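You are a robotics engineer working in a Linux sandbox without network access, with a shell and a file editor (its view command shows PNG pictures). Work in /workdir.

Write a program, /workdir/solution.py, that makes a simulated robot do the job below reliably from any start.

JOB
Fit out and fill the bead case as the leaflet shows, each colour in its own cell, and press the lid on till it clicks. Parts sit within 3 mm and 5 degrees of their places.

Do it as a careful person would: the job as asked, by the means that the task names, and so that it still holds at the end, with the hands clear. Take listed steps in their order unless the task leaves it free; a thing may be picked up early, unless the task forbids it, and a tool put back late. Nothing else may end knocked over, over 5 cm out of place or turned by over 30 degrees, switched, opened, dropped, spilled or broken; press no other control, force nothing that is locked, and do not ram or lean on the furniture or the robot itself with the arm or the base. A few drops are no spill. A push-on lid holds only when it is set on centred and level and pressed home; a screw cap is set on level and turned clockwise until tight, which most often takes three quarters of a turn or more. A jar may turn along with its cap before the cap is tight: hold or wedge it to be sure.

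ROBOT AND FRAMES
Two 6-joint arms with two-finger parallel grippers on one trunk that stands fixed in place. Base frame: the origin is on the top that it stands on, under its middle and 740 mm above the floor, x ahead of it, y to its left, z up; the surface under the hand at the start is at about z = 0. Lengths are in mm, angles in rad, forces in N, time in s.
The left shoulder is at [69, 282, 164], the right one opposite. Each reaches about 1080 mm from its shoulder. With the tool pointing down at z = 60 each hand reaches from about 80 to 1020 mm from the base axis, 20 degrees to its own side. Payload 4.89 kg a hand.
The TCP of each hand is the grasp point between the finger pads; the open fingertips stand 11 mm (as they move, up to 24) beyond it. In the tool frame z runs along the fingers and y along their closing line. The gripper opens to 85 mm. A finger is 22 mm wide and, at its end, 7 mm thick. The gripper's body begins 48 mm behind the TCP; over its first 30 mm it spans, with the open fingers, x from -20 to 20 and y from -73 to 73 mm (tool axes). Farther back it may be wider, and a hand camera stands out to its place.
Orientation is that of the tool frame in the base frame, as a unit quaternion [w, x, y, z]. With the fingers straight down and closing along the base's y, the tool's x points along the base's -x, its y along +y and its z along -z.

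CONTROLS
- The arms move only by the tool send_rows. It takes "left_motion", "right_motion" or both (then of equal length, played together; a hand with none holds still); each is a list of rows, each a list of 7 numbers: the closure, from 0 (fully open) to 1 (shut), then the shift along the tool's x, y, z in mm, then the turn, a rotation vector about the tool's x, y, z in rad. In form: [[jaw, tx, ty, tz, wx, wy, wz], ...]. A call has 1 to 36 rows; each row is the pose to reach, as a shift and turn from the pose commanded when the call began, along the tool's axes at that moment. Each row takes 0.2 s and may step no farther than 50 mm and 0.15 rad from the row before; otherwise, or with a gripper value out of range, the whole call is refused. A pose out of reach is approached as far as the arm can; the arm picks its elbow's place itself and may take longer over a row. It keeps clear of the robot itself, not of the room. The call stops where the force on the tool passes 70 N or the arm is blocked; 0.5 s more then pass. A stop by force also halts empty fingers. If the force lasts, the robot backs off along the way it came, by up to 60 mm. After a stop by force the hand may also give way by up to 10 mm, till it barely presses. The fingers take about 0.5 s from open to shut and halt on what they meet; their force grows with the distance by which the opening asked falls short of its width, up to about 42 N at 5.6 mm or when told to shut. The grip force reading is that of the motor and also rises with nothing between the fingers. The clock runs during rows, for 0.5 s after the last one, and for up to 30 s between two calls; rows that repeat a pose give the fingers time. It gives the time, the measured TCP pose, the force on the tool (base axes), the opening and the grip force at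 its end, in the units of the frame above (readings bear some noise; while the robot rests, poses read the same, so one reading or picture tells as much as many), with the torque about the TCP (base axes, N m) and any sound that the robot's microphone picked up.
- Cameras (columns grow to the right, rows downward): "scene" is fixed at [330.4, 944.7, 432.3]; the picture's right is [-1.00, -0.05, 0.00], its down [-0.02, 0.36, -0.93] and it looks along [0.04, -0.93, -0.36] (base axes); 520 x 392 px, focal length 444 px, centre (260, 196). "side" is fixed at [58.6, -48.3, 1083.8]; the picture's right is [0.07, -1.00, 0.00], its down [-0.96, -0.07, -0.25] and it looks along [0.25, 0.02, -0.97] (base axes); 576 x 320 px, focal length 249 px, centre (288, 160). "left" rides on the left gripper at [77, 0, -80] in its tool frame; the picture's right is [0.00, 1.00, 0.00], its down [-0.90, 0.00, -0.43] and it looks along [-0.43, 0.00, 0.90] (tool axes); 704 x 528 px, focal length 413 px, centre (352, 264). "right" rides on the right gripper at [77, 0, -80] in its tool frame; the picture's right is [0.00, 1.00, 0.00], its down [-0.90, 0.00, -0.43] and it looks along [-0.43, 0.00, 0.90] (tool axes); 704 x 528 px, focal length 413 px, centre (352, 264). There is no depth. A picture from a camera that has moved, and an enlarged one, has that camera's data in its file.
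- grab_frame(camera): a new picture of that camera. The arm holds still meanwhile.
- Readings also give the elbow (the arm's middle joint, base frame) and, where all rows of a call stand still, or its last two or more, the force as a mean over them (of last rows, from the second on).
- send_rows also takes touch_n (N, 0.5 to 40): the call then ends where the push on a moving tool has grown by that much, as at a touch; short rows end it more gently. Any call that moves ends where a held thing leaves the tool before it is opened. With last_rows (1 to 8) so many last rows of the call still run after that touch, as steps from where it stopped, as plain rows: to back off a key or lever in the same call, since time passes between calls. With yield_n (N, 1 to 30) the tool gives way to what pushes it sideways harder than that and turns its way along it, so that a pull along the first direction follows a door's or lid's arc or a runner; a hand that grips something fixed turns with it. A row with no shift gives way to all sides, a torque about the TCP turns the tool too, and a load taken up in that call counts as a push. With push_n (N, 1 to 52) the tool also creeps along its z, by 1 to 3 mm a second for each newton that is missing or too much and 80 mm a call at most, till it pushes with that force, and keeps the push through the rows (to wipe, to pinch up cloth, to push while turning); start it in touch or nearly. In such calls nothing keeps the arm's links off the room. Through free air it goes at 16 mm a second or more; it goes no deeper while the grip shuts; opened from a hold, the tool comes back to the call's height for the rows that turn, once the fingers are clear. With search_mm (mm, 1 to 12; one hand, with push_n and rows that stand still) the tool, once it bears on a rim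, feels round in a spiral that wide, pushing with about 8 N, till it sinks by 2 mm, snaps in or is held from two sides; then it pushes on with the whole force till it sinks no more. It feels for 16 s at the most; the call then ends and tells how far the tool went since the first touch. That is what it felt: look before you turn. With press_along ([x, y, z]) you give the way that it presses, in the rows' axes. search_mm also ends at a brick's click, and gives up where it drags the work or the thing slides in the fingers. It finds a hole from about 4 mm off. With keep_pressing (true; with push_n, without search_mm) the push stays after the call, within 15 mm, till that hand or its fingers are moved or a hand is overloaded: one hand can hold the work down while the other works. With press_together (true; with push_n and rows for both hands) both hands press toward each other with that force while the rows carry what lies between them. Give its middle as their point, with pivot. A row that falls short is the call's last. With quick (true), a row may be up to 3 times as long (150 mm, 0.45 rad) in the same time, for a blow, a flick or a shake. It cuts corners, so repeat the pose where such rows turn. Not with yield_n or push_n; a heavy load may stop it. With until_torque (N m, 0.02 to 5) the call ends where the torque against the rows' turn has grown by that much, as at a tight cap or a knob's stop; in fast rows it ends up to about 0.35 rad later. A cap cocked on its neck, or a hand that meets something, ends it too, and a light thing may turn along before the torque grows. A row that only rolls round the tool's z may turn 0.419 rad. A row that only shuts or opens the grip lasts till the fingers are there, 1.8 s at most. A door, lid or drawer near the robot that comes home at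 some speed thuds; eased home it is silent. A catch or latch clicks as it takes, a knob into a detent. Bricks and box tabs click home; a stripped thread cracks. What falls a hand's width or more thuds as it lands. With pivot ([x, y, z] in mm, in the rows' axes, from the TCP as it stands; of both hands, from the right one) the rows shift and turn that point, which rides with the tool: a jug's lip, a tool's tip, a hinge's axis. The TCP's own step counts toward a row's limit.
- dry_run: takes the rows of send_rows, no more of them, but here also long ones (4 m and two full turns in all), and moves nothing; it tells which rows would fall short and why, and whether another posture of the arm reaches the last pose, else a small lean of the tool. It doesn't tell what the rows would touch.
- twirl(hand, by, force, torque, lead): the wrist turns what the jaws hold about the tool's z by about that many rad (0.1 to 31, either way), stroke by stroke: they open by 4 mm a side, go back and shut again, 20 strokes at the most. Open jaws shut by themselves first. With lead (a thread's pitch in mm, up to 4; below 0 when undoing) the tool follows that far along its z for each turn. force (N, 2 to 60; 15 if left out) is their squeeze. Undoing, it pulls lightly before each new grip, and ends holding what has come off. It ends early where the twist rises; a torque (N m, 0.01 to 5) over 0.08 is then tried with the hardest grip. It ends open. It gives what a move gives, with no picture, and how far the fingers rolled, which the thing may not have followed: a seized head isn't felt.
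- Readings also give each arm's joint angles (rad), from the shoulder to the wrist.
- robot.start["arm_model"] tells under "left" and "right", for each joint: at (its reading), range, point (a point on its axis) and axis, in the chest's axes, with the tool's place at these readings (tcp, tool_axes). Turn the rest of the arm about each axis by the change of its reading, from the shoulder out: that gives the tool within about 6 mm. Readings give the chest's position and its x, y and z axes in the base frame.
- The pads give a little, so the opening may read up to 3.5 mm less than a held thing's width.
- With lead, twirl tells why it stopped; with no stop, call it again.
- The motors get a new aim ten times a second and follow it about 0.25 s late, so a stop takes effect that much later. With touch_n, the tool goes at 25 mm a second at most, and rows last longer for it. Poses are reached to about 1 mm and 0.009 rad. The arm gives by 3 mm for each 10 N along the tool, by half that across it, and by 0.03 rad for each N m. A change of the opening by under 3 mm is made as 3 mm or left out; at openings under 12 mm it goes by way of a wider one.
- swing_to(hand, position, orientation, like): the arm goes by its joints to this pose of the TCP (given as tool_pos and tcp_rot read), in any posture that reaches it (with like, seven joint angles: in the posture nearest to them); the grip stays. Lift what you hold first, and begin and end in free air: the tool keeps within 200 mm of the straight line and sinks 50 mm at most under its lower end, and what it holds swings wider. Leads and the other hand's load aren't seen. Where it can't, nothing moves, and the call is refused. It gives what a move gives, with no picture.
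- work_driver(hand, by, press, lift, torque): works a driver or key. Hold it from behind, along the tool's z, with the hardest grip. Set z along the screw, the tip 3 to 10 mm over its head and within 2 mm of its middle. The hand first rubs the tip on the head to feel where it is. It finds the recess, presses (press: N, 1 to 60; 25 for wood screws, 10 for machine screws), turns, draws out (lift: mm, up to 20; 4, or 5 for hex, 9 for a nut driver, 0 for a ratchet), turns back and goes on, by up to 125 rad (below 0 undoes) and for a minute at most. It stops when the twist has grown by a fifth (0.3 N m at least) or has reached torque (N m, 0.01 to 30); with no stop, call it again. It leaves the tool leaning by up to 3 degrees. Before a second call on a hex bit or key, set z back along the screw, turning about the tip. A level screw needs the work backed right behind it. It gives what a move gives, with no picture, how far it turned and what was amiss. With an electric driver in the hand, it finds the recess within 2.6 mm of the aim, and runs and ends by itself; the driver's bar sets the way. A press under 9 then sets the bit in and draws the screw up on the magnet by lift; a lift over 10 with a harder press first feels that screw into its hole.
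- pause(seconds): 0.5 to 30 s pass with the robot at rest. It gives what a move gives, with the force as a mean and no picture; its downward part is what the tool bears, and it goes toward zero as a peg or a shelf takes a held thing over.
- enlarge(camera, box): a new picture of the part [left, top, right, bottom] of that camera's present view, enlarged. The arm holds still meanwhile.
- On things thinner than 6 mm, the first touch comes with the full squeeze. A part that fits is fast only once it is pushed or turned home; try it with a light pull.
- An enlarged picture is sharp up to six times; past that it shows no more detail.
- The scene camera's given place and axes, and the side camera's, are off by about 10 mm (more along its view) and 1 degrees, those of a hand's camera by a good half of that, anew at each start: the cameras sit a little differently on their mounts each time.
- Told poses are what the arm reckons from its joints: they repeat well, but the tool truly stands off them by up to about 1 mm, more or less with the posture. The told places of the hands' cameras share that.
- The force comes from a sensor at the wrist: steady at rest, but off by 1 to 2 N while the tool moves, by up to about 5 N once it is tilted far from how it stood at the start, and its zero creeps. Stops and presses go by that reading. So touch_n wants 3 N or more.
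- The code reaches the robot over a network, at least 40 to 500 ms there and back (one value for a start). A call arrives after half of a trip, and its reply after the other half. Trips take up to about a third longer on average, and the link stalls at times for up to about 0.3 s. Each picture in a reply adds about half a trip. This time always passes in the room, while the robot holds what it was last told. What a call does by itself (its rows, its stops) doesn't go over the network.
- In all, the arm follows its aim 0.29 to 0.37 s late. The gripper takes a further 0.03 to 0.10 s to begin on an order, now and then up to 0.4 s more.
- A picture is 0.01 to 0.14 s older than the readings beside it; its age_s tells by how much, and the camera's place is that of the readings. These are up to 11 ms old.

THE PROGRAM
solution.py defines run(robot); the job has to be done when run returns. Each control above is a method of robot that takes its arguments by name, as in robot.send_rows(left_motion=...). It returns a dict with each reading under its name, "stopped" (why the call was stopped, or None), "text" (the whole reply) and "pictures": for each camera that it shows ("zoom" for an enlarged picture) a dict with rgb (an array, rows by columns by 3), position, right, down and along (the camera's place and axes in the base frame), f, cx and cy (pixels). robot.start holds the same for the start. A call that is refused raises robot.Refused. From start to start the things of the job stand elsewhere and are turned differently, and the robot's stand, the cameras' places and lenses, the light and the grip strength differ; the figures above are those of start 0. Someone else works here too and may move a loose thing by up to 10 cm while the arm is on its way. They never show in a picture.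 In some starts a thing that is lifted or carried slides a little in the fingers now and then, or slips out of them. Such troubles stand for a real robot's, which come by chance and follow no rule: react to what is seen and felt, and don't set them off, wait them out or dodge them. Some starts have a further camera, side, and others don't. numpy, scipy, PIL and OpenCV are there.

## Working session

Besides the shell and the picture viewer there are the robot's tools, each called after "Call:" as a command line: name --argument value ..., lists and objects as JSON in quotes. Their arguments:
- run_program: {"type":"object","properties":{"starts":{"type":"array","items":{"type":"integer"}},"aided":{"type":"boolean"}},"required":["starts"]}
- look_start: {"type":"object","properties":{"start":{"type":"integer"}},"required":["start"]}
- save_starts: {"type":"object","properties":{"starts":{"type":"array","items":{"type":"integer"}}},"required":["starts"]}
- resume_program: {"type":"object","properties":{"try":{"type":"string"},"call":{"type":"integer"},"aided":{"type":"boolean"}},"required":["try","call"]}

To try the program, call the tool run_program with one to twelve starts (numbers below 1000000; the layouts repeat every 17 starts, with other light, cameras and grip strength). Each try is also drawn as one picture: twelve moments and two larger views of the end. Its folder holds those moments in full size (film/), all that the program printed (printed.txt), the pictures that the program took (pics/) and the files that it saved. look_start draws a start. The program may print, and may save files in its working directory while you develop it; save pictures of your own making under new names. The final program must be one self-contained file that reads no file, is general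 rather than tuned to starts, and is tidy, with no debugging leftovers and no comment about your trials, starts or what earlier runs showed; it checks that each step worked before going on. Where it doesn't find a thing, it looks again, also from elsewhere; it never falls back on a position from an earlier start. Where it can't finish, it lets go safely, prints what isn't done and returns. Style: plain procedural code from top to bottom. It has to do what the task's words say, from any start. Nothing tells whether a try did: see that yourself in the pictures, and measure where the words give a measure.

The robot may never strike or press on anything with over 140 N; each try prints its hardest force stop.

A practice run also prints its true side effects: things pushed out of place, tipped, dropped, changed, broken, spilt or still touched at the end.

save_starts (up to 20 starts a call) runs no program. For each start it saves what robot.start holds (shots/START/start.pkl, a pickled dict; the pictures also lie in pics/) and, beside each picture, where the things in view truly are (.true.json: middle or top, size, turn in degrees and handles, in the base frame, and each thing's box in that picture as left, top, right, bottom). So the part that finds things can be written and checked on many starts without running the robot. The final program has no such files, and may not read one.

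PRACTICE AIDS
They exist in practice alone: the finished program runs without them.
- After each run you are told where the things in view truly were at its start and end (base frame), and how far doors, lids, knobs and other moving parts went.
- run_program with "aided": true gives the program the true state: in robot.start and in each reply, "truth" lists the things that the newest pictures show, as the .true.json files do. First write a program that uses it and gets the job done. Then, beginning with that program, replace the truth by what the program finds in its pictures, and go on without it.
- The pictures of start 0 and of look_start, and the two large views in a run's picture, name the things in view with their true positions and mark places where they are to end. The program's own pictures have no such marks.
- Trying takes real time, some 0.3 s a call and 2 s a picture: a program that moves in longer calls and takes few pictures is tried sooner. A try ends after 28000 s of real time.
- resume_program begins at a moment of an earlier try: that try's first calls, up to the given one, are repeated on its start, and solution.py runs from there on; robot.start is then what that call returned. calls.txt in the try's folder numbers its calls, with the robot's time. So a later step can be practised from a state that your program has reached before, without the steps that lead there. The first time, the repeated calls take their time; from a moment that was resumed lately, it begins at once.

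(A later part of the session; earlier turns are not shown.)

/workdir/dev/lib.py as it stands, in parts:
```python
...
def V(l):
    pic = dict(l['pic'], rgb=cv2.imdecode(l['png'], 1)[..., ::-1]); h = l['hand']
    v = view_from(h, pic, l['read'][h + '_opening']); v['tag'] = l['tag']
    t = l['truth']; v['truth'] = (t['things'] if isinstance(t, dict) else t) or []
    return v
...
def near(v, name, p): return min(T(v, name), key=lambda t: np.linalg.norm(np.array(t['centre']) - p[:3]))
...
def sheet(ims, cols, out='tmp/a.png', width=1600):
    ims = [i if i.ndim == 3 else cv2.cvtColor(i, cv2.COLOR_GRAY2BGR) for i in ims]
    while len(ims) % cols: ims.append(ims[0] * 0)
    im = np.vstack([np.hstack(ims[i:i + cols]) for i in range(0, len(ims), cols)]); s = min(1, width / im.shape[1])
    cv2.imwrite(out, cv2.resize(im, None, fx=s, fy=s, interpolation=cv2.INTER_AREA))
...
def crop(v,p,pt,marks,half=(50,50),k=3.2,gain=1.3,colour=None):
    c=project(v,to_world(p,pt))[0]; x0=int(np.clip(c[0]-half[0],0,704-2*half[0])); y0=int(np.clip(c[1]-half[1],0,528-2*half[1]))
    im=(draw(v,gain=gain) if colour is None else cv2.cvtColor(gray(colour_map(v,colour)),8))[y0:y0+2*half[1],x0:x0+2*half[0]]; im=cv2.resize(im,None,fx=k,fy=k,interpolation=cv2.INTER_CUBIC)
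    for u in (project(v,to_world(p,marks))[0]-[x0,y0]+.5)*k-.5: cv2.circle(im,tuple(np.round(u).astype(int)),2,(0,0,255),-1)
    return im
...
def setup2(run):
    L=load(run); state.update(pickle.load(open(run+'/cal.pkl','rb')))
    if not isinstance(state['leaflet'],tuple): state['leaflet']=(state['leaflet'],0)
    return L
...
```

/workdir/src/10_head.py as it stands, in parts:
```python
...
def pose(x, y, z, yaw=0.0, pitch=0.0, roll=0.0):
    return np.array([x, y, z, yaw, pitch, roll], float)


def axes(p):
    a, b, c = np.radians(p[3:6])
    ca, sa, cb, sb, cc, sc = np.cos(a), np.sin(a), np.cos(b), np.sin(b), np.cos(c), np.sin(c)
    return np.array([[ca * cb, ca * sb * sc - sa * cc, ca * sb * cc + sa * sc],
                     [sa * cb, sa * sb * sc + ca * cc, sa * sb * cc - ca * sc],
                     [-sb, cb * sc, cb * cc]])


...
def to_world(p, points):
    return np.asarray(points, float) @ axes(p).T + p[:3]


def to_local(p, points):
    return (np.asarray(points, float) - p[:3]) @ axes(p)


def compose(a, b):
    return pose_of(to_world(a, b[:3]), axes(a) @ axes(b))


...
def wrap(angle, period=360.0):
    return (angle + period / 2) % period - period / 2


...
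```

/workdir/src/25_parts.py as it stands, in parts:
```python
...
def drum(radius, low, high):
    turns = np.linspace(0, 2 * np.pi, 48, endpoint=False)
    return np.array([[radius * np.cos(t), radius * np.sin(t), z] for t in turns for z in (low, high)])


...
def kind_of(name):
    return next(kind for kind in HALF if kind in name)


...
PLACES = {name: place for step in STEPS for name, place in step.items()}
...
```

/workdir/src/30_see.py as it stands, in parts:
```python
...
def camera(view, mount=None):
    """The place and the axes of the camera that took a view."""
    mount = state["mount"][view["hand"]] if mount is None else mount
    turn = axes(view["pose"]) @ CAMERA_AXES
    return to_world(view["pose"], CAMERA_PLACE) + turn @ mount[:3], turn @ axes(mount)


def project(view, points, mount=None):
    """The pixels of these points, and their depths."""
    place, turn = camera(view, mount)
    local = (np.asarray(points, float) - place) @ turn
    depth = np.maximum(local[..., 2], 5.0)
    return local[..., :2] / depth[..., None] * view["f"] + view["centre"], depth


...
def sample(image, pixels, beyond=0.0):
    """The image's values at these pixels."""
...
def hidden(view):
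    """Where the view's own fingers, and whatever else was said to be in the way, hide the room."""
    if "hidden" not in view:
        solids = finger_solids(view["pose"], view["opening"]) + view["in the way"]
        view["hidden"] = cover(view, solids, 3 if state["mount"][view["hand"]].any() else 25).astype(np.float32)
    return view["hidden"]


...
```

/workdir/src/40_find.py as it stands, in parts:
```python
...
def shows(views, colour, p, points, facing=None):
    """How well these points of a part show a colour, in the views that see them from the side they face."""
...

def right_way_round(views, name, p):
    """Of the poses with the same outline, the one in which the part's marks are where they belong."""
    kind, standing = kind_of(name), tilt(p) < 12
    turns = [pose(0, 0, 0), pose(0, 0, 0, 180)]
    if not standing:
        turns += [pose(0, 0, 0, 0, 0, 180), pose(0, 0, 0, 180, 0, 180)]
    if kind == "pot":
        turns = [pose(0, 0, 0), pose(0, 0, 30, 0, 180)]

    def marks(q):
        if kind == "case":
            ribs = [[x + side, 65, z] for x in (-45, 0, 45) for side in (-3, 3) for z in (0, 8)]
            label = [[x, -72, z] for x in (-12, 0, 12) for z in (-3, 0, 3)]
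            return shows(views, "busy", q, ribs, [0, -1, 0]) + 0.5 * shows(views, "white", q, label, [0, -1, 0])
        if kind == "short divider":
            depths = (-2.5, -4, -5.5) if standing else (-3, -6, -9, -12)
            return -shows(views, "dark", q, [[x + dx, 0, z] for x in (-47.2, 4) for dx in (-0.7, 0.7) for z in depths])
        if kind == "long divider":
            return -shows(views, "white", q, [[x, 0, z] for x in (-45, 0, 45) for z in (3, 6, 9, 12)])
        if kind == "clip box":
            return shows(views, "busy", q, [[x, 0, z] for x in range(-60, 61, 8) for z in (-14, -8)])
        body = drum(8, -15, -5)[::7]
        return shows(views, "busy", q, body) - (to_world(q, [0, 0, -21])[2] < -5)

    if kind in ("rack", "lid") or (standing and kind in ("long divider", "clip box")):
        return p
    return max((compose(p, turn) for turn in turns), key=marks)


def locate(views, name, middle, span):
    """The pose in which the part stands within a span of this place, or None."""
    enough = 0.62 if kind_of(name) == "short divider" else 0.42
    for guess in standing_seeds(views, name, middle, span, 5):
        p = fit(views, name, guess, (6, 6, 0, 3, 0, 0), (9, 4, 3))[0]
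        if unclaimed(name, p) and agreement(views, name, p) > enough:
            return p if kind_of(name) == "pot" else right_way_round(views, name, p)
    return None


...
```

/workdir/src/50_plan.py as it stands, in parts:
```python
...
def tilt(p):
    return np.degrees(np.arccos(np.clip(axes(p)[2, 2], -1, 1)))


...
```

```bash
cd /workdir; cat dev/lib.py; cat dev/build.sh dev/ev.sh; cat src/dev_trace.py src/lab_drop.py; cat tmp/u7.py tmp/u8.py; ls runs; nproc; free -g
```

```text
import pickle, glob, os, sys, time
import numpy as np
np.set_printoptions(suppress=True, precision=2, linewidth=170)
os.chdir('/workdir')
for f in sorted(glob.glob('src/[0-8]*.py')): exec(compile(open(f).read(), f, 'exec'))
def note(*a): pass
def trace(*a): pass
RUNS = sorted(glob.glob('runs/01[12]_start*'), key=lambda d: int(d.split('start')[1]))
def load(run): return pickle.load(open(run + '/log.pkl', 'rb'))
def V(l):
    pic = dict(l['pic'], rgb=cv2.imdecode(l['png'], 1)[..., ::-1]); h = l['hand']
    v = view_from(h, pic, l['read'][h + '_opening']); v['tag'] = l['tag']
    t = l['truth']; v['truth'] = (t['things'] if isinstance(t, dict) else t) or []
    return v
def T(v, name): return [t for t in v['truth'] if t['name'] == name]
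def TP(t): return pose(*t['centre'], t['yaw'])
def near(v, name, p): return min(T(v, name), key=lambda t: np.linalg.norm(np.array(t['centre']) - p[:3]))
def setup(run):
    state['mount'] = {h: np.zeros(6) for h in HANDS}
    if os.path.exists(run + '/cal.pkl'): state.update(pickle.load(open(run + '/cal.pkl', 'rb')))
    return load(run)
def draw(v, items=(), mask=False, gain=1.0):
    im = np.clip(v['rgb'] * gain, 0, 255).astype(np.uint8)[..., ::-1].copy()
    if mask:
        cs, _ = cv2.findContours((hidden(v) > .5).astype(np.uint8), cv2.RETR_LIST, cv2.CHAIN_APPROX_NONE); cv2.drawContours(im, cs, -1, (255, 0, 255), 1)
    for p, name, col in items:
        for _, *solid in shape_of(name, p, to_local(p, camera(v)[0])):
            for q in outline(v, p, *solid, spacing=4)[1]: cv2.circle(im, tuple(np.round(q * 8).astype(int)), 7, col, -1, cv2.LINE_AA, 3)
    return im
def sheet(ims, cols, out='tmp/a.png', width=1600):
    ims = [i if i.ndim == 3 else cv2.cvtColor(i, cv2.COLOR_GRAY2BGR) for i in ims]
    while len(ims) % cols: ims.append(ims[0] * 0)
    im = np.vstack([np.hstack(ims[i:i + cols]) for i in range(0, len(ims), cols)]); s = min(1, width / im.shape[1])
    cv2.imwrite(out, cv2.resize(im, None, fx=s, fy=s, interpolation=cv2.INTER_AREA))
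def setup(run):
    L = load(run); state['mount'] = {h: np.zeros(6) for h in HANDS}; state['gain'] = {}
    for h in HANDS: balance([V(l) for l in L if l['tag'] == 'survey' and l['hand'] == h])
    if os.path.exists(run + '/cal.pkl'): state.update(pickle.load(open(run + '/cal.pkl', 'rb')))
    return L
def pick(L, tag, k=0): return V([l for l in L if l['tag'].startswith(tag)][k])
def gray(m): return (np.clip(m, 0, 1) * 255).astype(np.uint8)
NAMES={'bead case':'case','case lid':'lid'}
def things(v):
    out=[];pots=T(v,'bead pot')
    for t in v['truth']:
        if t['name']=='bead pot':
            if len(pots)==8: out.append((list(CAPS)[pots.index(t)]+' pot',t))
        elif t['name'] in('bead case','case lid','long divider','short divider','clip box'): out.append((NAMES.get(t['name'],t['name']),t))
    return out
def err(name,p,t):
    q=TP(t); 
    if 'pot' in name: q[3]=p[3]
    return np.r_[to_local(q,p[:3]),wrap(p[3]-q[3],180),p[4],p[5]]
def stats(S):
    for k in sorted(S):
        a=np.array(S[k]); print(k,len(a),'mean',a[:,:-1].mean(0),'sd',a[:,:-1].std(0),'max',np.abs(a[:,:-1]).max(0),'sup',np.percentile(a[:,-1],[0,5,50]))
from collections import defaultdict
rng=np.random.default_rng(0)
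def crop(v,p,pt,marks,half=(50,50),k=3.2,gain=1.3,colour=None):
    c=project(v,to_world(p,pt))[0]; x0=int(np.clip(c[0]-half[0],0,704-2*half[0])); y0=int(np.clip(c[1]-half[1],0,528-2*half[1]))
    im=(draw(v,gain=gain) if colour is None else cv2.cvtColor(gray(colour_map(v,colour)),8))[y0:y0+2*half[1],x0:x0+2*half[0]]; im=cv2.resize(im,None,fx=k,fy=k,interpolation=cv2.INTER_CUBIC)
    for u in (project(v,to_world(p,marks))[0]-[x0,y0]+.5)*k-.5: cv2.circle(im,tuple(np.round(u).astype(int)),2,(0,0,255),-1)
    return im
state['leaflet']=(600,0)

def setup2(run):
    L=load(run); state.update(pickle.load(open(run+'/cal.pkl','rb')))
    if not isinstance(state['leaflet'],tuple): state['leaflet']=(state['leaflet'],0)
    return L
state.update(shun={h:[] for h in HANDS},load={h:np.zeros((0,4)) for h in HANDS},seated={},things={},failed=[],busy='left')
def off_truth(*a): return ''
#!/bin/bash
cd /workdir; cat src/[1-8]*.py src/dev_trace.py "$@" > solution.py; python -m pyflakes solution.py 2>/dev/null | head; python -m py_compile solution.py
#!/bin/bash
# dev/ev.sh run [from-pattern] [count]
f=/workdir/runs/$1/trace.txt; n=1; [ -n "$2" ] && n=$(grep -n -- "$2" $f | head -1 | cut -d: -f1)
sed -n "$n,\$p" $f | grep -a "^==\|SITS\|JAM\|DRY\|^grasp\|LOST\|SEARCH\|FOUND\|^fallen\|MEET\|RESULT\|passed its\|Trace\|^MISS\|^DRAG\|^in hand.*XX" | sed 's/divider/d/; s/, 0\.0/, 0/g; s/, -0\.0/, 0/g' | cut -c1-${W:-135} | head -${3:-80}

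# ---- development only
import pickle, traceback
LOG = []; TRUTH = []; PICS = [True]
_f = None
def note(*a):
    global _f
    if _f is None:
        _f = open("trace.txt", "w")
    print(*[np.round(x, 1).tolist() if isinstance(x, np.ndarray) else (round(float(x), 2) if isinstance(x, (float, np.floating)) else x) for x in a], file=_f, flush=True)
def _truth(reply):
    t = reply.get("truth"); t = t["things"] if isinstance(t, dict) else t
    if t: TRUTH[:] = t
def trace(kind, hand, p, reply):
    extra = [l for l in reply["text"].split("\n") if not l.startswith(("left_", "right_", "left j", "right j", "chest", "time_s"))]
    note("   ", reply["time_s"], hand[0], p, "err", measured(hand)[:3] - p[:3], "F", reply[hand + "_contact_force"], "op", reply[hand + "_opening"], reply[hand + "_grasp_force"], *extra)
def keep(hand, reply):
    import inspect
    _truth(reply); picture = reply["pictures"][hand]
    tag = ">".join(f.function for f in inspect.stack(0)[2:7] if f.function not in ("<listcomp>", "<genexpr>", "fit_in", "do_the_job", "run", "_run"))
    ok, png = cv2.imencode(".png", picture["rgb"][..., ::-1], [cv2.IMWRITE_PNG_COMPRESSION, 1])
    LOG.append(dict(tag=tag, hand=hand, pic={k: v for k, v in picture.items() if k != "rgb"}, png=png, truth=reply.get("truth"),
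                    read={k: v for k, v in state["reply"].items() if k not in ("pictures", "truth", "text")},
                    things={k: where(k) for k in state["things"]}, seated=dict(state["seated"])))
    note("  pic", len(LOG) - 1, tag, hand)
def _nearest(name, p):
    n = {"pot": "bead pot", "case": "bead case", "lid": "case lid"}.get(kind_of(name), kind_of(name))
    c = [t for t in TRUTH if t["name"] == n]
    return min(c, key=lambda t: np.linalg.norm(np.array(t["centre"]) - p[:3])) if c else None
def off_truth(name, p):
    t = _nearest(name, p)
    return "" if t is None else f"| true {np.round(to_local(p * [1,1,1,1,0,0], t['centre']), 1).tolist()} yaw {wrap(t['yaw'] - p[3], 180):.1f} tilt {t['tilt']}"
def off_place(name):
    c = _nearest("case", np.zeros(3))
    if c is None: return ""
    c = pose(*c["centre"], c["yaw"]); c[:3] = to_world(c, [0, .5, 0]); p = compose(c, PLACES[name]); t = _nearest(name, p)
    return "" if t is None else f"| true {np.round(to_local(p, t['centre']), 1).tolist()} yaw {wrap(t['yaw'] - p[3], 180):.1f} tilt {t['tilt']}"
def dump():
    pickle.dump(LOG, open("log.pkl", "wb")); pickle.dump({k: state[k] for k in ("mount", "gain", "leaflet")}, open("cal.pkl", "wb"))
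_run = run
def run(robot):
    try:
        _run(robot)
    except Exception:
        traceback.print_exc(); note(traceback.format_exc())
    dump()

# ---- drop lab: lets parts go in the middle of a carry, to practise the recovery
import random
LAB = {"left": None}
_move, _set_load, _fit_in = move, set_load, fit_in
def set_load(hand, name, grasp):
    _set_load(hand, name, grasp)
    if name in LAB["todo"]:
        LAB["todo"].remove(name); LAB["left"] = (hand, LAB["rng"].choice([LAB["rng"].uniform(25, 70), LAB["rng"].uniform(70, 230), LAB["rng"].uniform(70, 230)]))
def move(hand, poses, stride=30.0, rest=0, **options):
    if LAB["left"] and LAB["left"][0] == hand and len(state["load"][hand]) and not options:
        path = steps(state["at"][hand], poses, stride); run_ = np.cumsum([np.linalg.norm(b[:3] - a[:3]) for a, b in zip([state["at"][hand]] + path, path)])
        if run_[-1] >= LAB["left"][1]:
            k = int(np.argmax(run_ >= LAB["left"][1])); LAB["left"] = None
            if k > 1: _move(hand, path[:k - 1], 1e3)
            state["jaw"][hand] = opening(hand) + 14; _move(hand, path[max(k - 1, 0):k + 1], 1e3, rest=2)
            state["jaw"][hand] = 0; _move(hand, [state["at"][hand] + UP * 25], rest=3)
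            note("DROP", state["at"][hand]); return "dropped"
        LAB["left"] = (hand, LAB["left"][1] - run_[-1])
    elif options and LAB["left"] and len(state["load"][hand]): LAB["left"] = None
    return _move(hand, poses, stride, rest, **options)
def do_the_job():
    for hand in HANDS: move(hand, [state["at"][hand] * [1, 1, 0, 1, 1, 1] + UP * 345])
    for hand in HANDS: park(hand)
    learn_the_table()
    LAB["rng"] = random.Random(int(abs(where("case")[0]) * 1000))
    pots = [n for n in PLACES if "pot" in n]
    names = [n for n in PLACES if "divider" in n] + sorted(LAB["rng"].sample(pots, 3), key=pots.index) + ["clip box", "lid"]
    LAB["todo"] = list(names)
    for name in names:
        ok = fit_in(name); note("RESULT", name, ok); print(name, ok, end="; ")
exec(open('/workdir/dev/lib.py').read())
for run,name in (('runs/017_start1','short divider 2'),('runs/014_start15','short divider 3')):
    L=setup2(run); idx=[i for i,l in enumerate(L) if l['tag'].startswith('look_at>search>recover')]
    idx=idx[:4] if '17' in run else idx[4:8]
    vs=[V(L[i]) for i in idx]; state['things']=dict(L[idx[0]]['things'])
    note=print; t=time.time(); p=locate_fallen(vs,name,(330,170),230); print(p,time.time()-t,[(x['centre'],x['yaw'],x['tilt']) for x in T(vs[0],'short divider')])
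exec(open('/workdir/dev/lib.py').read())
L=setup2('runs/018_start6'); last=None
for i,l in enumerate(L):
    t=l['truth']; t=(t['things'] if isinstance(t,dict) else t) or []
    c=[x for x in t if x['name']=='bead case']
    if c and (last is None or np.abs(np.subtract(c[0]['centre'],last)).max()>3): last=c[0]['centre']; print(i,l['tag'],last,c[0]['yaw'])
def lastviews(L,name,k=-1):
    groups=[]; 
    for i,l in enumerate(L):
        if l['tag'].startswith('look_at>search') and name not in l['things'] and all(n in l['things'] for n in PLACES if n!=name):
            if groups and groups[-1][-1]==i-1: groups[-1].append(i)
            else: groups.append([i])
    return groups[k]
ims=[]
for run,name,p in (('runs/018_start3','short divider 2',pose(345.8,203,10.8,34.5,-8.4,-83.8)),('runs/018_start6','short divider 2',pose(328.5,312.2,13.5,76.6,0,-90)),('runs/018_start6','short divider 3',pose(276.2,289.4,7.8,77.4,0,-115)),('runs/018_start6','clip box',pose(280.5,87,48.3,92,-17.9,-178)),('runs/018_start6','teal pot',pose(154.5,249.6,17,111,90))):
    L=setup2(run); g=lastviews(L,name)[-4:]
    for i in g:
        v=V(L[i]); ims.append(crop(v,p,[0,0,0],[[x,0,-9] for x in (-47.2,4)] if 'short' in name else [[0,0,-15]],half=(140,95) if 'clip' not in name else (210,142),k=1.42 if 'clip' not in name else 0.947)[:268,:397])
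sheet(ims,4)
002_start0
003_start0
003_start10
003_start3
004_start0
004_start3
005_start0
006_start0
007_start0
008_start0
009_start0
009_start5
010_start5
011_start1
011_start5
012_start0
012_start10
012_start11
012_start12
012_start13
012_start2
012_start3
012_start4
012_start6
012_start7
012_start8
012_start9
013_start0
013_start3
013_start9
014_start14
014_start15
015_start0
015_start14
015_start16
016_start14
016_start16
017_start1
017_start14
017_start16
017_start2
018_start3
018_start6
2
               total        used        free      shared  buff/cache   available
Mem:               3           0           3           0           0           3
Swap:              0           0           0
```

```bash
cd /workdir; cat > tmp/u9.py <<'EOF'
exec(open('/workdir/dev/lib.py').read())
def lastviews(L,name,k=-1):
    groups=[]; 
    for i,l in enumerate(L):
        if l['tag'].startswith('look_at>search') and name not in l['things'] and all(n in l['things'] for n in PLACES if n!=name):
            if groups and groups[-1][-1]==i-1: groups[-1].append(i)
            else: groups.append([i])
    return groups[k]
def notches(views, p, places, heights):
    total=[]
    for view in views:
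        eye = to_local(p, camera(view)[0])
        if abs(eye[1]) < 0.35*np.linalg.norm(eye): continue
        points = [[[[x + dx + shift, 0, z] for dx in (-4.5, 0, 4.5)] for z in heights] for x in places for shift in (-1.5,0,1.5)]
        pixels = project(view, to_world(p, points))[0]
        light = np.log(sample(cv2.GaussianBlur(view["rgb"],(0,0),0.8), pixels) + 15)
        seen = sample(hidden(view), pixels, 1.0).max(axis=-1) < 0.1
        c = np.linalg.norm(light[...,1,:] - (light[...,0,:]+light[...,2,:])/2, axis=-1) - 0.5*np.linalg.norm(light[...,0,:]-light[...,2,:],axis=-1)
        c = (np.clip(c,0,0.5)*seen).mean(axis=1).reshape(-1,3).max(axis=1)
        total.append(c.mean())
    return np.mean(total) if total else 0
turns=[pose(0,0,0),pose(0,0,0,180),pose(0,0,0,0,0,180),pose(0,0,0,180,0,180)]
if __name__=='__main__':
  for run,name,p in (('runs/018_start3','short divider 2',pose(345.8,203,10.8,34.5,-8.4,-83.8)),('runs/018_start6','short divider 2',pose(328.5,312.2,13.5,76.6,0,-90)),('runs/018_start6','short divider 3',pose(276.2,289.4,7.8,77.4,0,-115))):
    L=setup2(run); g=lastviews(L,name)[-4:]; vs=[V(L[i]) for i in g]
    print(run,name,np.array([notches(vs,compose(p,t),(-47.2,4),(-3,-6,-9,-12)) for t in turns]), [(t['yaw'],t['tilt']) for t in [near(vs[0],'short divider',p)]])
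  for run in sorted(glob.glob('runs/01[4-8]_*')):
    try: L=setup2(run)
    except Exception as e: print(run,e); continue
    idx=[i for i,l in enumerate(L) if l['tag'].startswith('look_at>examine')]
    for i in idx:
        if i+1 in idx and i-1 not in idx:
            vs=[V(L[i]),V(L[i+1])]
            for n,p in L[i+2]['things'].items():
                if 'short' in n and n not in L[i].get('seated',{}) and tilt(p)<1 and np.linalg.norm(project(vs[0],p[:3])[0]-[352,202])<15:
                    print(run,n,np.array([notches(vs,compose(p,t),(-47.2,4),(-2.5,-4,-5.5)) for t in turns]), np.array([notches(vs,compose(p,t),(-47.2,4),(-3,-6,-9,-12)) for t in turns]),round(wrap(near(vs[0],'short divider',p)['yaw']-p[3])))
EOF
python tmp/u9.py
```

```text
runs/018_start3 short divider 2 [0.02 0.02 0.02 0.46] [(-145.0, 95)]
runs/018_start6 short divider 2 [0.01 0.41 0.01 0.01] [(-103.0, 90)]
runs/018_start6 short divider 3 [0.01 0.43 0.   0.02] [(-103.0, 114)]
runs/014_start14 short divider 1 [0.36 0.01 0.02 0.02] [0.29 0.02 0.02 0.01] 0
runs/014_start14 short divider 2 [0 0 0 0] [0 0 0 0] -180
runs/014_start15 short divider 1 [0.41 0.02 0.05 0.03] [0.34 0.03 0.04 0.03] 0
runs/014_start15 short divider 2 [0.39 0.03 0.05 0.03] [0.31 0.03 0.03 0.03] 0
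runs/015_start0 short divider 1 [0.02 0.34 0.01 0.02] [0.03 0.3  0.01 0.02] 179
runs/015_start0 short divider 2 [0.35 0.01 0.02 0.01] [0.26 0.02 0.02 0.01] 0
runs/015_start0 short divider 3 [0.01 0.43 0.01 0.02] [0.03 0.32 0.01 0.02] -180
runs/015_start14 short divider 1 [0.41 0.01 0.04 0.01] [0.37 0.02 0.02 0.01] 0
runs/015_start14 short divider 2 [0.42 0.01 0.03 0.01] [0.35 0.02 0.02 0.01] -1
runs/015_start14 short divider 3 [0.42 0.01 0.02 0.01] [0.37 0.02 0.02 0.01] 0
runs/015_start16 short divider 3 [0.38 0.01 0.04 0.01] [0.31 0.02 0.03 0.01] 0
runs/016_start14 short divider 1 [0.39 0.01 0.03 0.01] [0.36 0.02 0.02 0.01] 0
runs/016_start14 short divider 2 [0.38 0.   0.03 0.01] [0.35 0.02 0.02 0.01] 0
runs/016_start14 short divider 3 [0.43 0.01 0.02 0.01] [0.39 0.02 0.03 0.01] 0
runs/016_start16 short divider 2 [0.4  0.02 0.04 0.01] [0.3  0.03 0.04 0.01] 1
runs/016_start16 short divider 3 [0.4  0.01 0.03 0.01] [0.31 0.02 0.03 0.01] 0
runs/017_start1 short divider 1 [0.36 0.03 0.03 0.03] [0.28 0.03 0.03 0.01] 0
runs/017_start1 short divider 2 [0.36 0.01 0.04 0.02] [0.27 0.03 0.04 0.01] 0
runs/017_start1 short divider 3 [0.34 0.03 0.06 0.02] [0.24 0.04 0.03 0.01] 0
runs/017_start14 short divider 1 [0.41 0.   0.03 0.01] [0.36 0.02 0.02 0.02] -1
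runs/017_start14 short divider 2 [0.44 0.01 0.03 0.02] [0.38 0.04 0.02 0.01] 0
runs/017_start14 short divider 3 [0.44 0.01 0.02 0.01] [0.38 0.02 0.02 0.01] -1
runs/017_start16 short divider 1 [0.39 0.01 0.04 0.02] [0.29 0.03 0.03 0.01] 0
runs/017_start2 short divider 1 [0.33 0.02 0.02 0.01] [0.23 0.06 0.02 0.  ] 0
runs/017_start2 short divider 2 [0.29 0.03 0.02 0.01] [0.23 0.05 0.01 0.01] 0
runs/017_start2 short divider 3 [0.43 0.   0.03 0.02] [0.35 0.07 0.02 0.01] 0
runs/018_start3 short divider 1 [0.35 0.04 0.04 0.03] [0.27 0.05 0.03 0.03] 0
runs/018_start3 short divider 2 [0.39 0.03 0.08 0.03] [0.26 0.03 0.05 0.03] 0
```

```bash
cd /workdir; cat > tmp/u10.py <<'EOF'
exec(open('/workdir/tmp/u9.py').read().split("if __name__")[0])
ims=[]
L=setup2('runs/018_start6'); g=lastviews(L,'clip box')[-4:]; p=pose(280.5,87,48.3,92,-17.9,-178)
for i in g:
    v=V(L[i]); ims.append(crop(v,p,[0,0,0],[[0,0,-15]],half=(200,110),k=2))
for run in ('runs/017_start2','runs/017_start14'):
  L=setup2(run); p=L[30]['things']['clip box']; c=[]
  for i,l in enumerate(L[:60]):
    v=V(l); e=to_local(p,camera(v)[0]); px=project(v,p[:3])[0]
    if 100<px[0]<600 and 60<px[1]<400: c.append((abs(e[1])/np.linalg.norm(e)**2,i))
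  ims.append(crop(V(L[max(c)[1]]),p,[0,0,0],[[0,0,-15]],half=(200,110),k=2))
sheet(ims,2)
EOF
python tmp/u10.py
```

```text
(no output)
```

View /workdir/tmp/a.png

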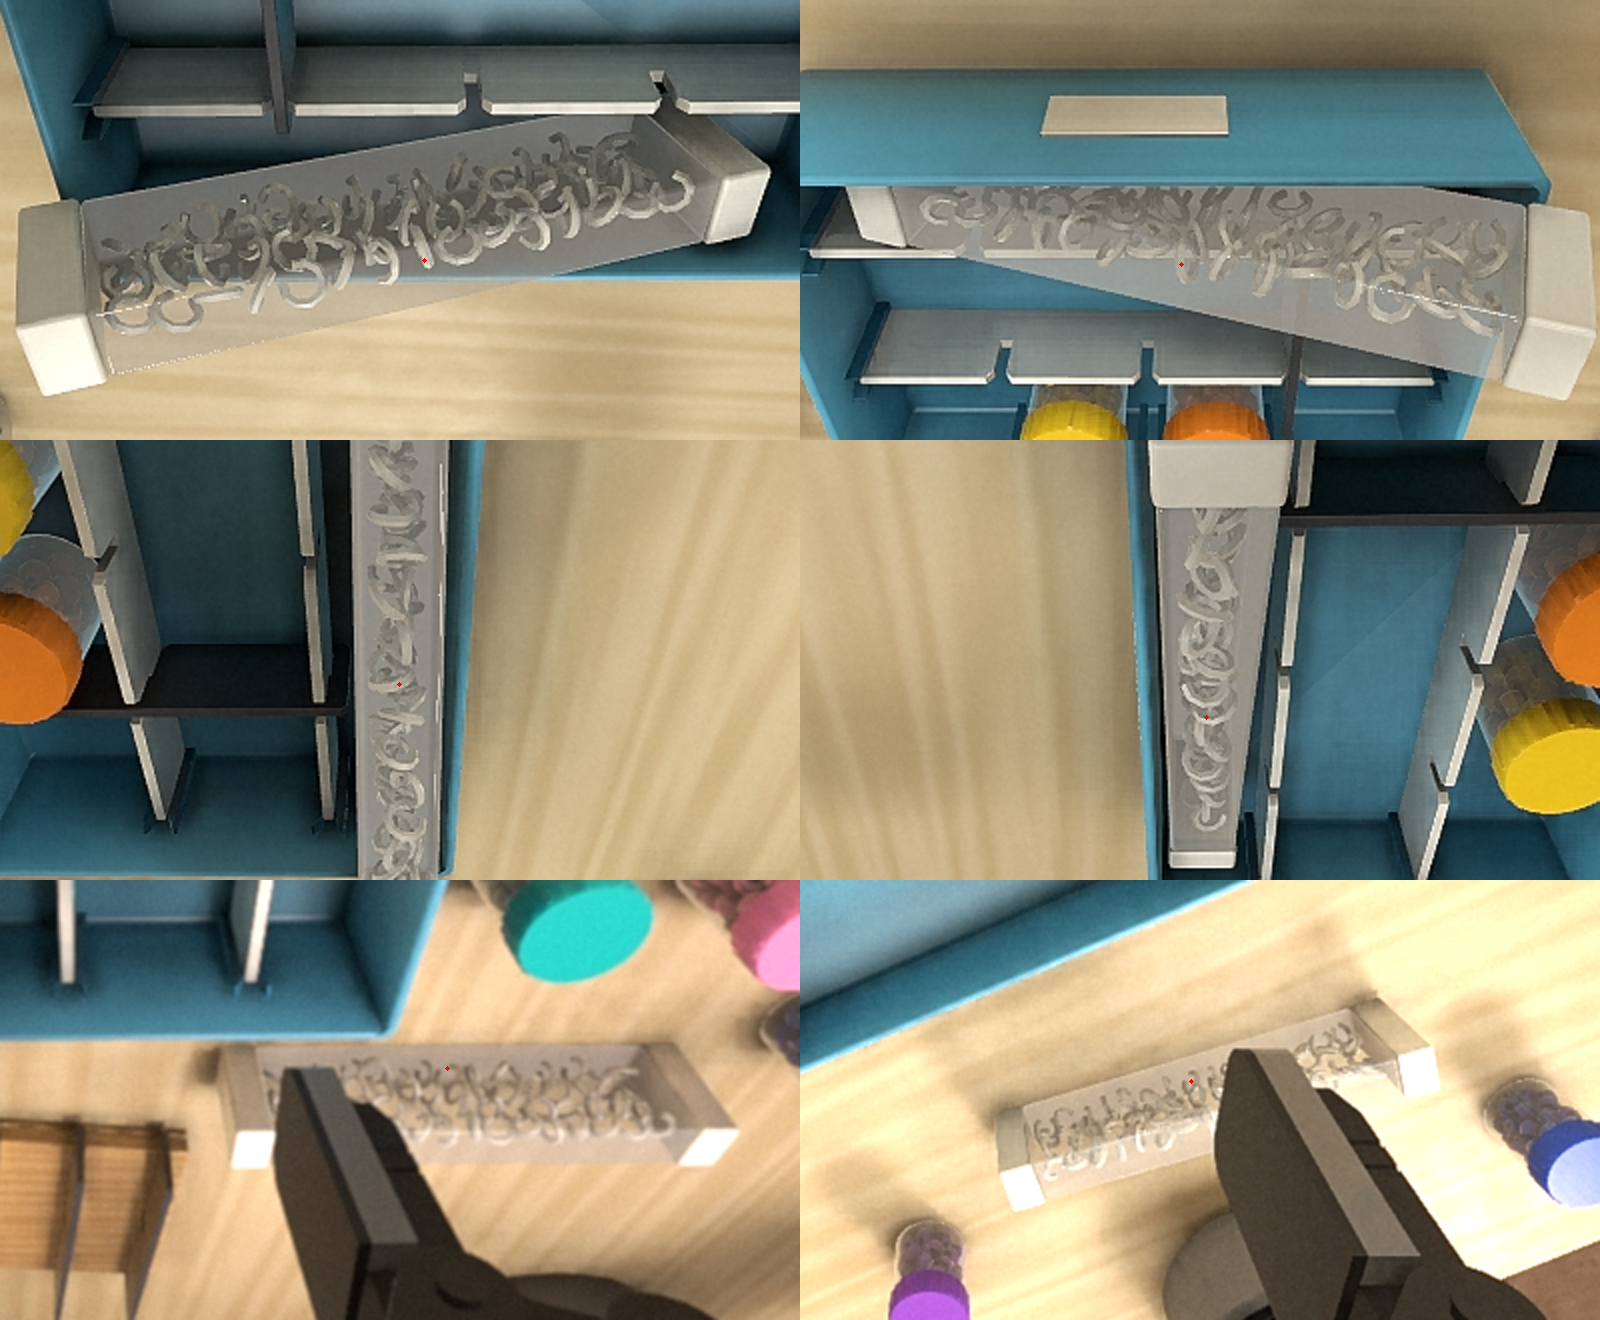

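```bash
cd /workdir; cat > tmp/u11.py <<'EOF'
exec(open('/workdir/tmp/u9.py').read().split("if __name__")[0])
zs=np.arange(-20,21,2)
def prof(v,p):
    pts=[[[x,0,z] for x in range(-62,63,2)] for z in zs]; px=project(v,to_world(p,pts))[0]
    light=np.log(v['rgb'].mean(axis=2)+15); val=sample(light,px); seen=sample(hidden(v),px,1.0)<0.1
    d=np.abs(np.diff(val,axis=1)); ok=seen[:,1:]&seen[:,:-1]
    return (d*ok).sum(1)/np.maximum(ok.sum(1),1), ok.mean()
print(zs)
for run in sorted(glob.glob('runs/01[5-8]_*')):
  L=setup2(run); p=L[30]['things']['clip box']; c=[]
  for i,l in enumerate(L[:70]):
    v=V(l); e=to_local(p,camera(v)[0]); px=project(v,p[:3])[0]
    if 100<px[0]<600 and 60<px[1]<450 and np.linalg.norm(e)<400: c.append((abs(e[1])/np.hypot(e[1],e[2]),i,np.linalg.norm(e)))
  if c:
    s,i,d=max(c); pr,ok=prof(V(L[i]),p); print(run[5:],round(s,2),int(d),(pr*100).round().astype(int))
L=setup2('runs/018_start6'); g=lastviews(L,'clip box')[-4:]; p=compose(pose(280.5,87,48.3,92,-17.9,-178),pose(0,0,0,0,0,180))
for i in g[:2]: print((prof(V(L[i]),p)[0]*100).round().astype(int))
EOF
python tmp/u11.py
```

```text
[-20 -18 -16 -14 -12 -10  -8  -6  -4  -2   0   2   4   6   8  10  12  14  16  18  20]
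015_start0 0.83 379 [ 2  7  8  9 11 13 10  9 11 12 12 12 12 17 10 10 14  8  5  1  1]
015_start14 0.6 353 [ 8  7  8  9 10 10 13 10 10 12 12 10  6  8  5  5  6  6  6  5  3]
015_start16 0.89 349 [ 4 14 19 21 21 18 20 20 20 21 20 18 23 17 20 18 18 18  7  1  1]
016_start14 0.6 352 [ 8  8  7  8 11  9 12 12 10 12 11  9  7  8  5  5  7  6  6  5  3]
016_start16 0.89 348 [ 2 14 20 21 24 21 19 24 18 20 18 18 20 17 18 20 20 18  6  1  1]
017_start1 0.89 387 [ 1  5 11 16 17 12 10 15 17 15 17 29 25 15 18 18 15  7  6  2  1]
017_start14 0.6 353 [ 8  8  8  9 11 12 13 10 10 10 12  9  6  6  5  6  7  6  6  5  3]
017_start16 0.89 349 [ 5 16 21 22 27 18 20 22 20 25 17 18 25 17 18 20 17 18  5  1  1]
017_start2 0.87 390 [ 1  4  4  8  7  7  8  8  9  6  7  8 11 12  8  8  8 11 10  8  1]
018_start3 0.87 387 [ 5 11 19 20 22 23 18 23 22 20 18 14 16 13 14 17 13 13  7  2  1]
018_start6 0.87 388 [ 4 14 17 25 21 21 17 18 23 19 14 21 24 16 15 17 16 13  5  3  1]
[ 5  6 11 11 12 13 12 19 18 18 16 22 19 19 23 16 14 15 14  9  4]
[ 2  4  5  6  7  9  9  9  7  7  8  8  9  8 11  9  8  8  7  6  4]
```

```bash
cd /workdir; python - <<'EOF'
import re
s=open('src/40_find.py').read()
old=s[s.index('def right_way_round'):s.index('def locate(')]
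new='''def streaks(views, p, places, heights, pitch):
    """How plainly a part's broad face differs, at these places and heights, from what lies to either side."""
    points = [[[[x + shift + side, 0, z] for side in (-pitch, 0, pitch)] for z in heights] for x in places for shift in (-1.5, 0, 1.5)]
    values = []
    for view in views:
        eye = to_local(p, camera(view)[0])
        if abs(eye[1]) > 0.35 * np.linalg.norm(eye):
            pixels = project(view, to_world(p, points))[0]
            left, middle, right = np.moveaxis(np.log(sample(cv2.GaussianBlur(view["rgb"], (0, 0), 0.8), pixels) + 15), 2, 0)
            contrast = np.linalg.norm(middle - (left + right) / 2, axis=2) - 0.5 * np.linalg.norm(left - right, axis=2)
            contrast = np.clip(contrast, 0, 0.5) * (sample(hidden(view), pixels, 1.0).max(axis=2) < 0.1)
            values.append(contrast.mean(axis=1).reshape(-1, 3).max(axis=1).mean())
    return float(np.mean(values)) if values else 0.0


def marks(views, name, p):
    """How well the views show the part's notches, ribs, label or filling where they are in this pose."""
    kind = kind_of(name)
    if kind == "case":
        ribs = [[x + side, 65, z] for x in (-45, 0, 45) for side in (-3, 3) for z in (0, 8)]
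        label = [[x, -72, z] for x in (-12, 0, 12) for z in (-3, 0, 3)]
        return shows(views, "busy", p, ribs, [0, -1, 0]) + 0.5 * shows(views, "white", p, label, [0, -1, 0])
    if kind == "short divider":
        return streaks(views, p, (-47.2, 4), (-3, -6, -9, -12), 4.5)
    if kind == "long divider":
        return streaks(views, p, (-45, 0, 45), (3, 6, 9, 12), 4.5)
    if kind == "clip box":
        # The clips lie on the box's floor and leave a gap under its top.
        return streaks(views, p, range(-60, 61, 5), (-16, -17, -18), 2) + 0.2 * axes(p)[2, 2]
    return shows(views, "busy", p, drum(8, -15, -5)[::7]) - (to_world(p, [0, 0, -21])[2] < -5)


def right_way_round(views, name, p):
    """Of the poses with the same outline, the one in which the part's marks are where they belong."""
    kind = kind_of(name)
    if kind in ("rack", "lid"):
        return p
    turns = [pose(0, 0, 0), pose(0, 0, 30, 0, 180) if kind == "pot" else pose(0, 0, 0, 180)]
    if kind not in ("pot", "case"):
        turns += [compose(turn, pose(0, 0, 0, roll=180)) for turn in turns]
    options = [compose(p, turn) for turn in turns]
    return max(options, key=lambda option: marks(views, name, option) + 0.03 * axes(option)[2, 2] + 0.001 * (option is options[0]))


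'''
s=s.replace(old,new)
open('src/40_find.py','w').write(s)
EOF
cat > tmp/u12.py <<'EOF'
exec(open('/workdir/tmp/u9.py').read().split("def notches")[0])
turns=[pose(0,0,0),pose(0,0,0,180),pose(0,0,0,0,0,180),pose(0,0,0,180,0,180)]
for run in sorted(glob.glob('runs/01[5-8]_*')):
    L=setup2(run); vs=[V(l) for l in L[:24] if 'learn' in l['tag'] or 'survey' in l['tag']]
    th=L[len(vs)]['things']; out=[]
    for n in th:
        if 'divider' in n or 'clip' in n:
            m=np.array([marks(vs,n,compose(th[n],t)) for t in turns]); q=right_way_round(vs,n,th[n])
            tr=near(vs[0],kind_of(n),q) if T(vs[0],kind_of(n)) else None
            out.append(f"{n[0]}{(m*100).round().astype(int).tolist()}{'' if tr is None or 'short' not in n else round(wrap(tr['yaw']-q[3]))}")
    print(run[5:],len(vs),*out)
EOF
python tmp/u12.py
```

```text
015_start0 22 l[5, 5, 1, 1] l[12, 12, 2, 2] s[5, 7, 1, 1]179 s[8, 15, 1, 2]179 s[12, 13, 1, 2]179 c[21, 21, -18, -18]
015_start14 22 l[11, 11, 1, 1] l[23, 23, 2, 2] s[14, 7, 1, 1]0 s[24, 14, 1, 2]0 s[27, 11, 2, 2]0 c[25, 25, -16, -16]
015_start16 22 l[5, 5, 1, 1] l[6, 6, 2, 2] s[5, 6, 1, 1]180 s[13, 11, 0, 1]-1 s[0, 8, 0, 1]179 c[24, 24, -17, -17]
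016_start14 22 l[10, 10, 1, 1] l[22, 22, 2, 2] s[14, 6, 1, 1]0 s[24, 14, 2, 2]0 s[27, 12, 2, 1]0 c[25, 25, -16, -16]
016_start16 22 l[4, 4, 1, 1] l[6, 6, 2, 2] s[5, 7, 1, 1]180 s[7, 11, 0, 2]180 s[0, 9, 0, 1]180 c[24, 24, -18, -18]
017_start1 22 l[13, 13, 3, 3] l[0, 0, 0, 0] s[0, 0, 0, 0]0 s[0, 0, 0, 0]-180 s[11, 5, 1, 2]0 c[23, 23, -18, -18]
017_start14 22 l[11, 11, 1, 1] l[24, 24, 2, 2] s[15, 7, 1, 1]0 s[22, 15, 2, 2]0 s[25, 11, 1, 2]0 c[25, 25, -16, -16]
017_start16 22 l[6, 6, 1, 1] l[6, 6, 2, 2] s[6, 6, 1, 1]0 s[10, 9, 0, 1]-1 s[0, 8, 0, 1]179 c[24, 24, -18, -18]
017_start2 22 l[4, 4, 3, 3] l[10, 10, 3, 3] s[13, 11, 0, 2]0 s[7, 6, 0, 1]0 s[0, 0, 0, 0]-1 c[23, 23, -17, -17]
018_start3 22 l[0, 0, 0, 0] l[0, 0, 0, 0] s[6, 10, 0, 1]180 s[2, 4, 0, 0]179 s[1, 4, 0, 0]180 c[25, 25, -17, -17]
018_start6 22 l[15, 15, 3, 3] l[24, 24, 2, 2] s[0, 0, 0, 0]0 s[0, 0, 0, 0]0 s[2, 3, 0, 0]180 c[27, 27, -17, -17]
```

```bash
cd /workdir; python - <<'EOF'
s=open('src/40_find.py').read()
s=s.replace('''    options = [compose(p, turn) for turn in turns]
    return max(options, key=lambda option: marks(views, name, option) + 0.03 * axes(option)[2, 2] + 0.001 * (option is options[0]))
''','''    return max((compose(p, turn) for turn in turns), key=lambda q: marks(views, name, q) + 0.03 * axes(q)[2, 2])
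''')
open('src/40_find.py','w').write(s)
EOF
dev/build.sh; df -h /workdir | tail -1; du -sh runs
```

```text
/dev/vda        252G  6.8G   75G   9% /
5.4G	runs
```

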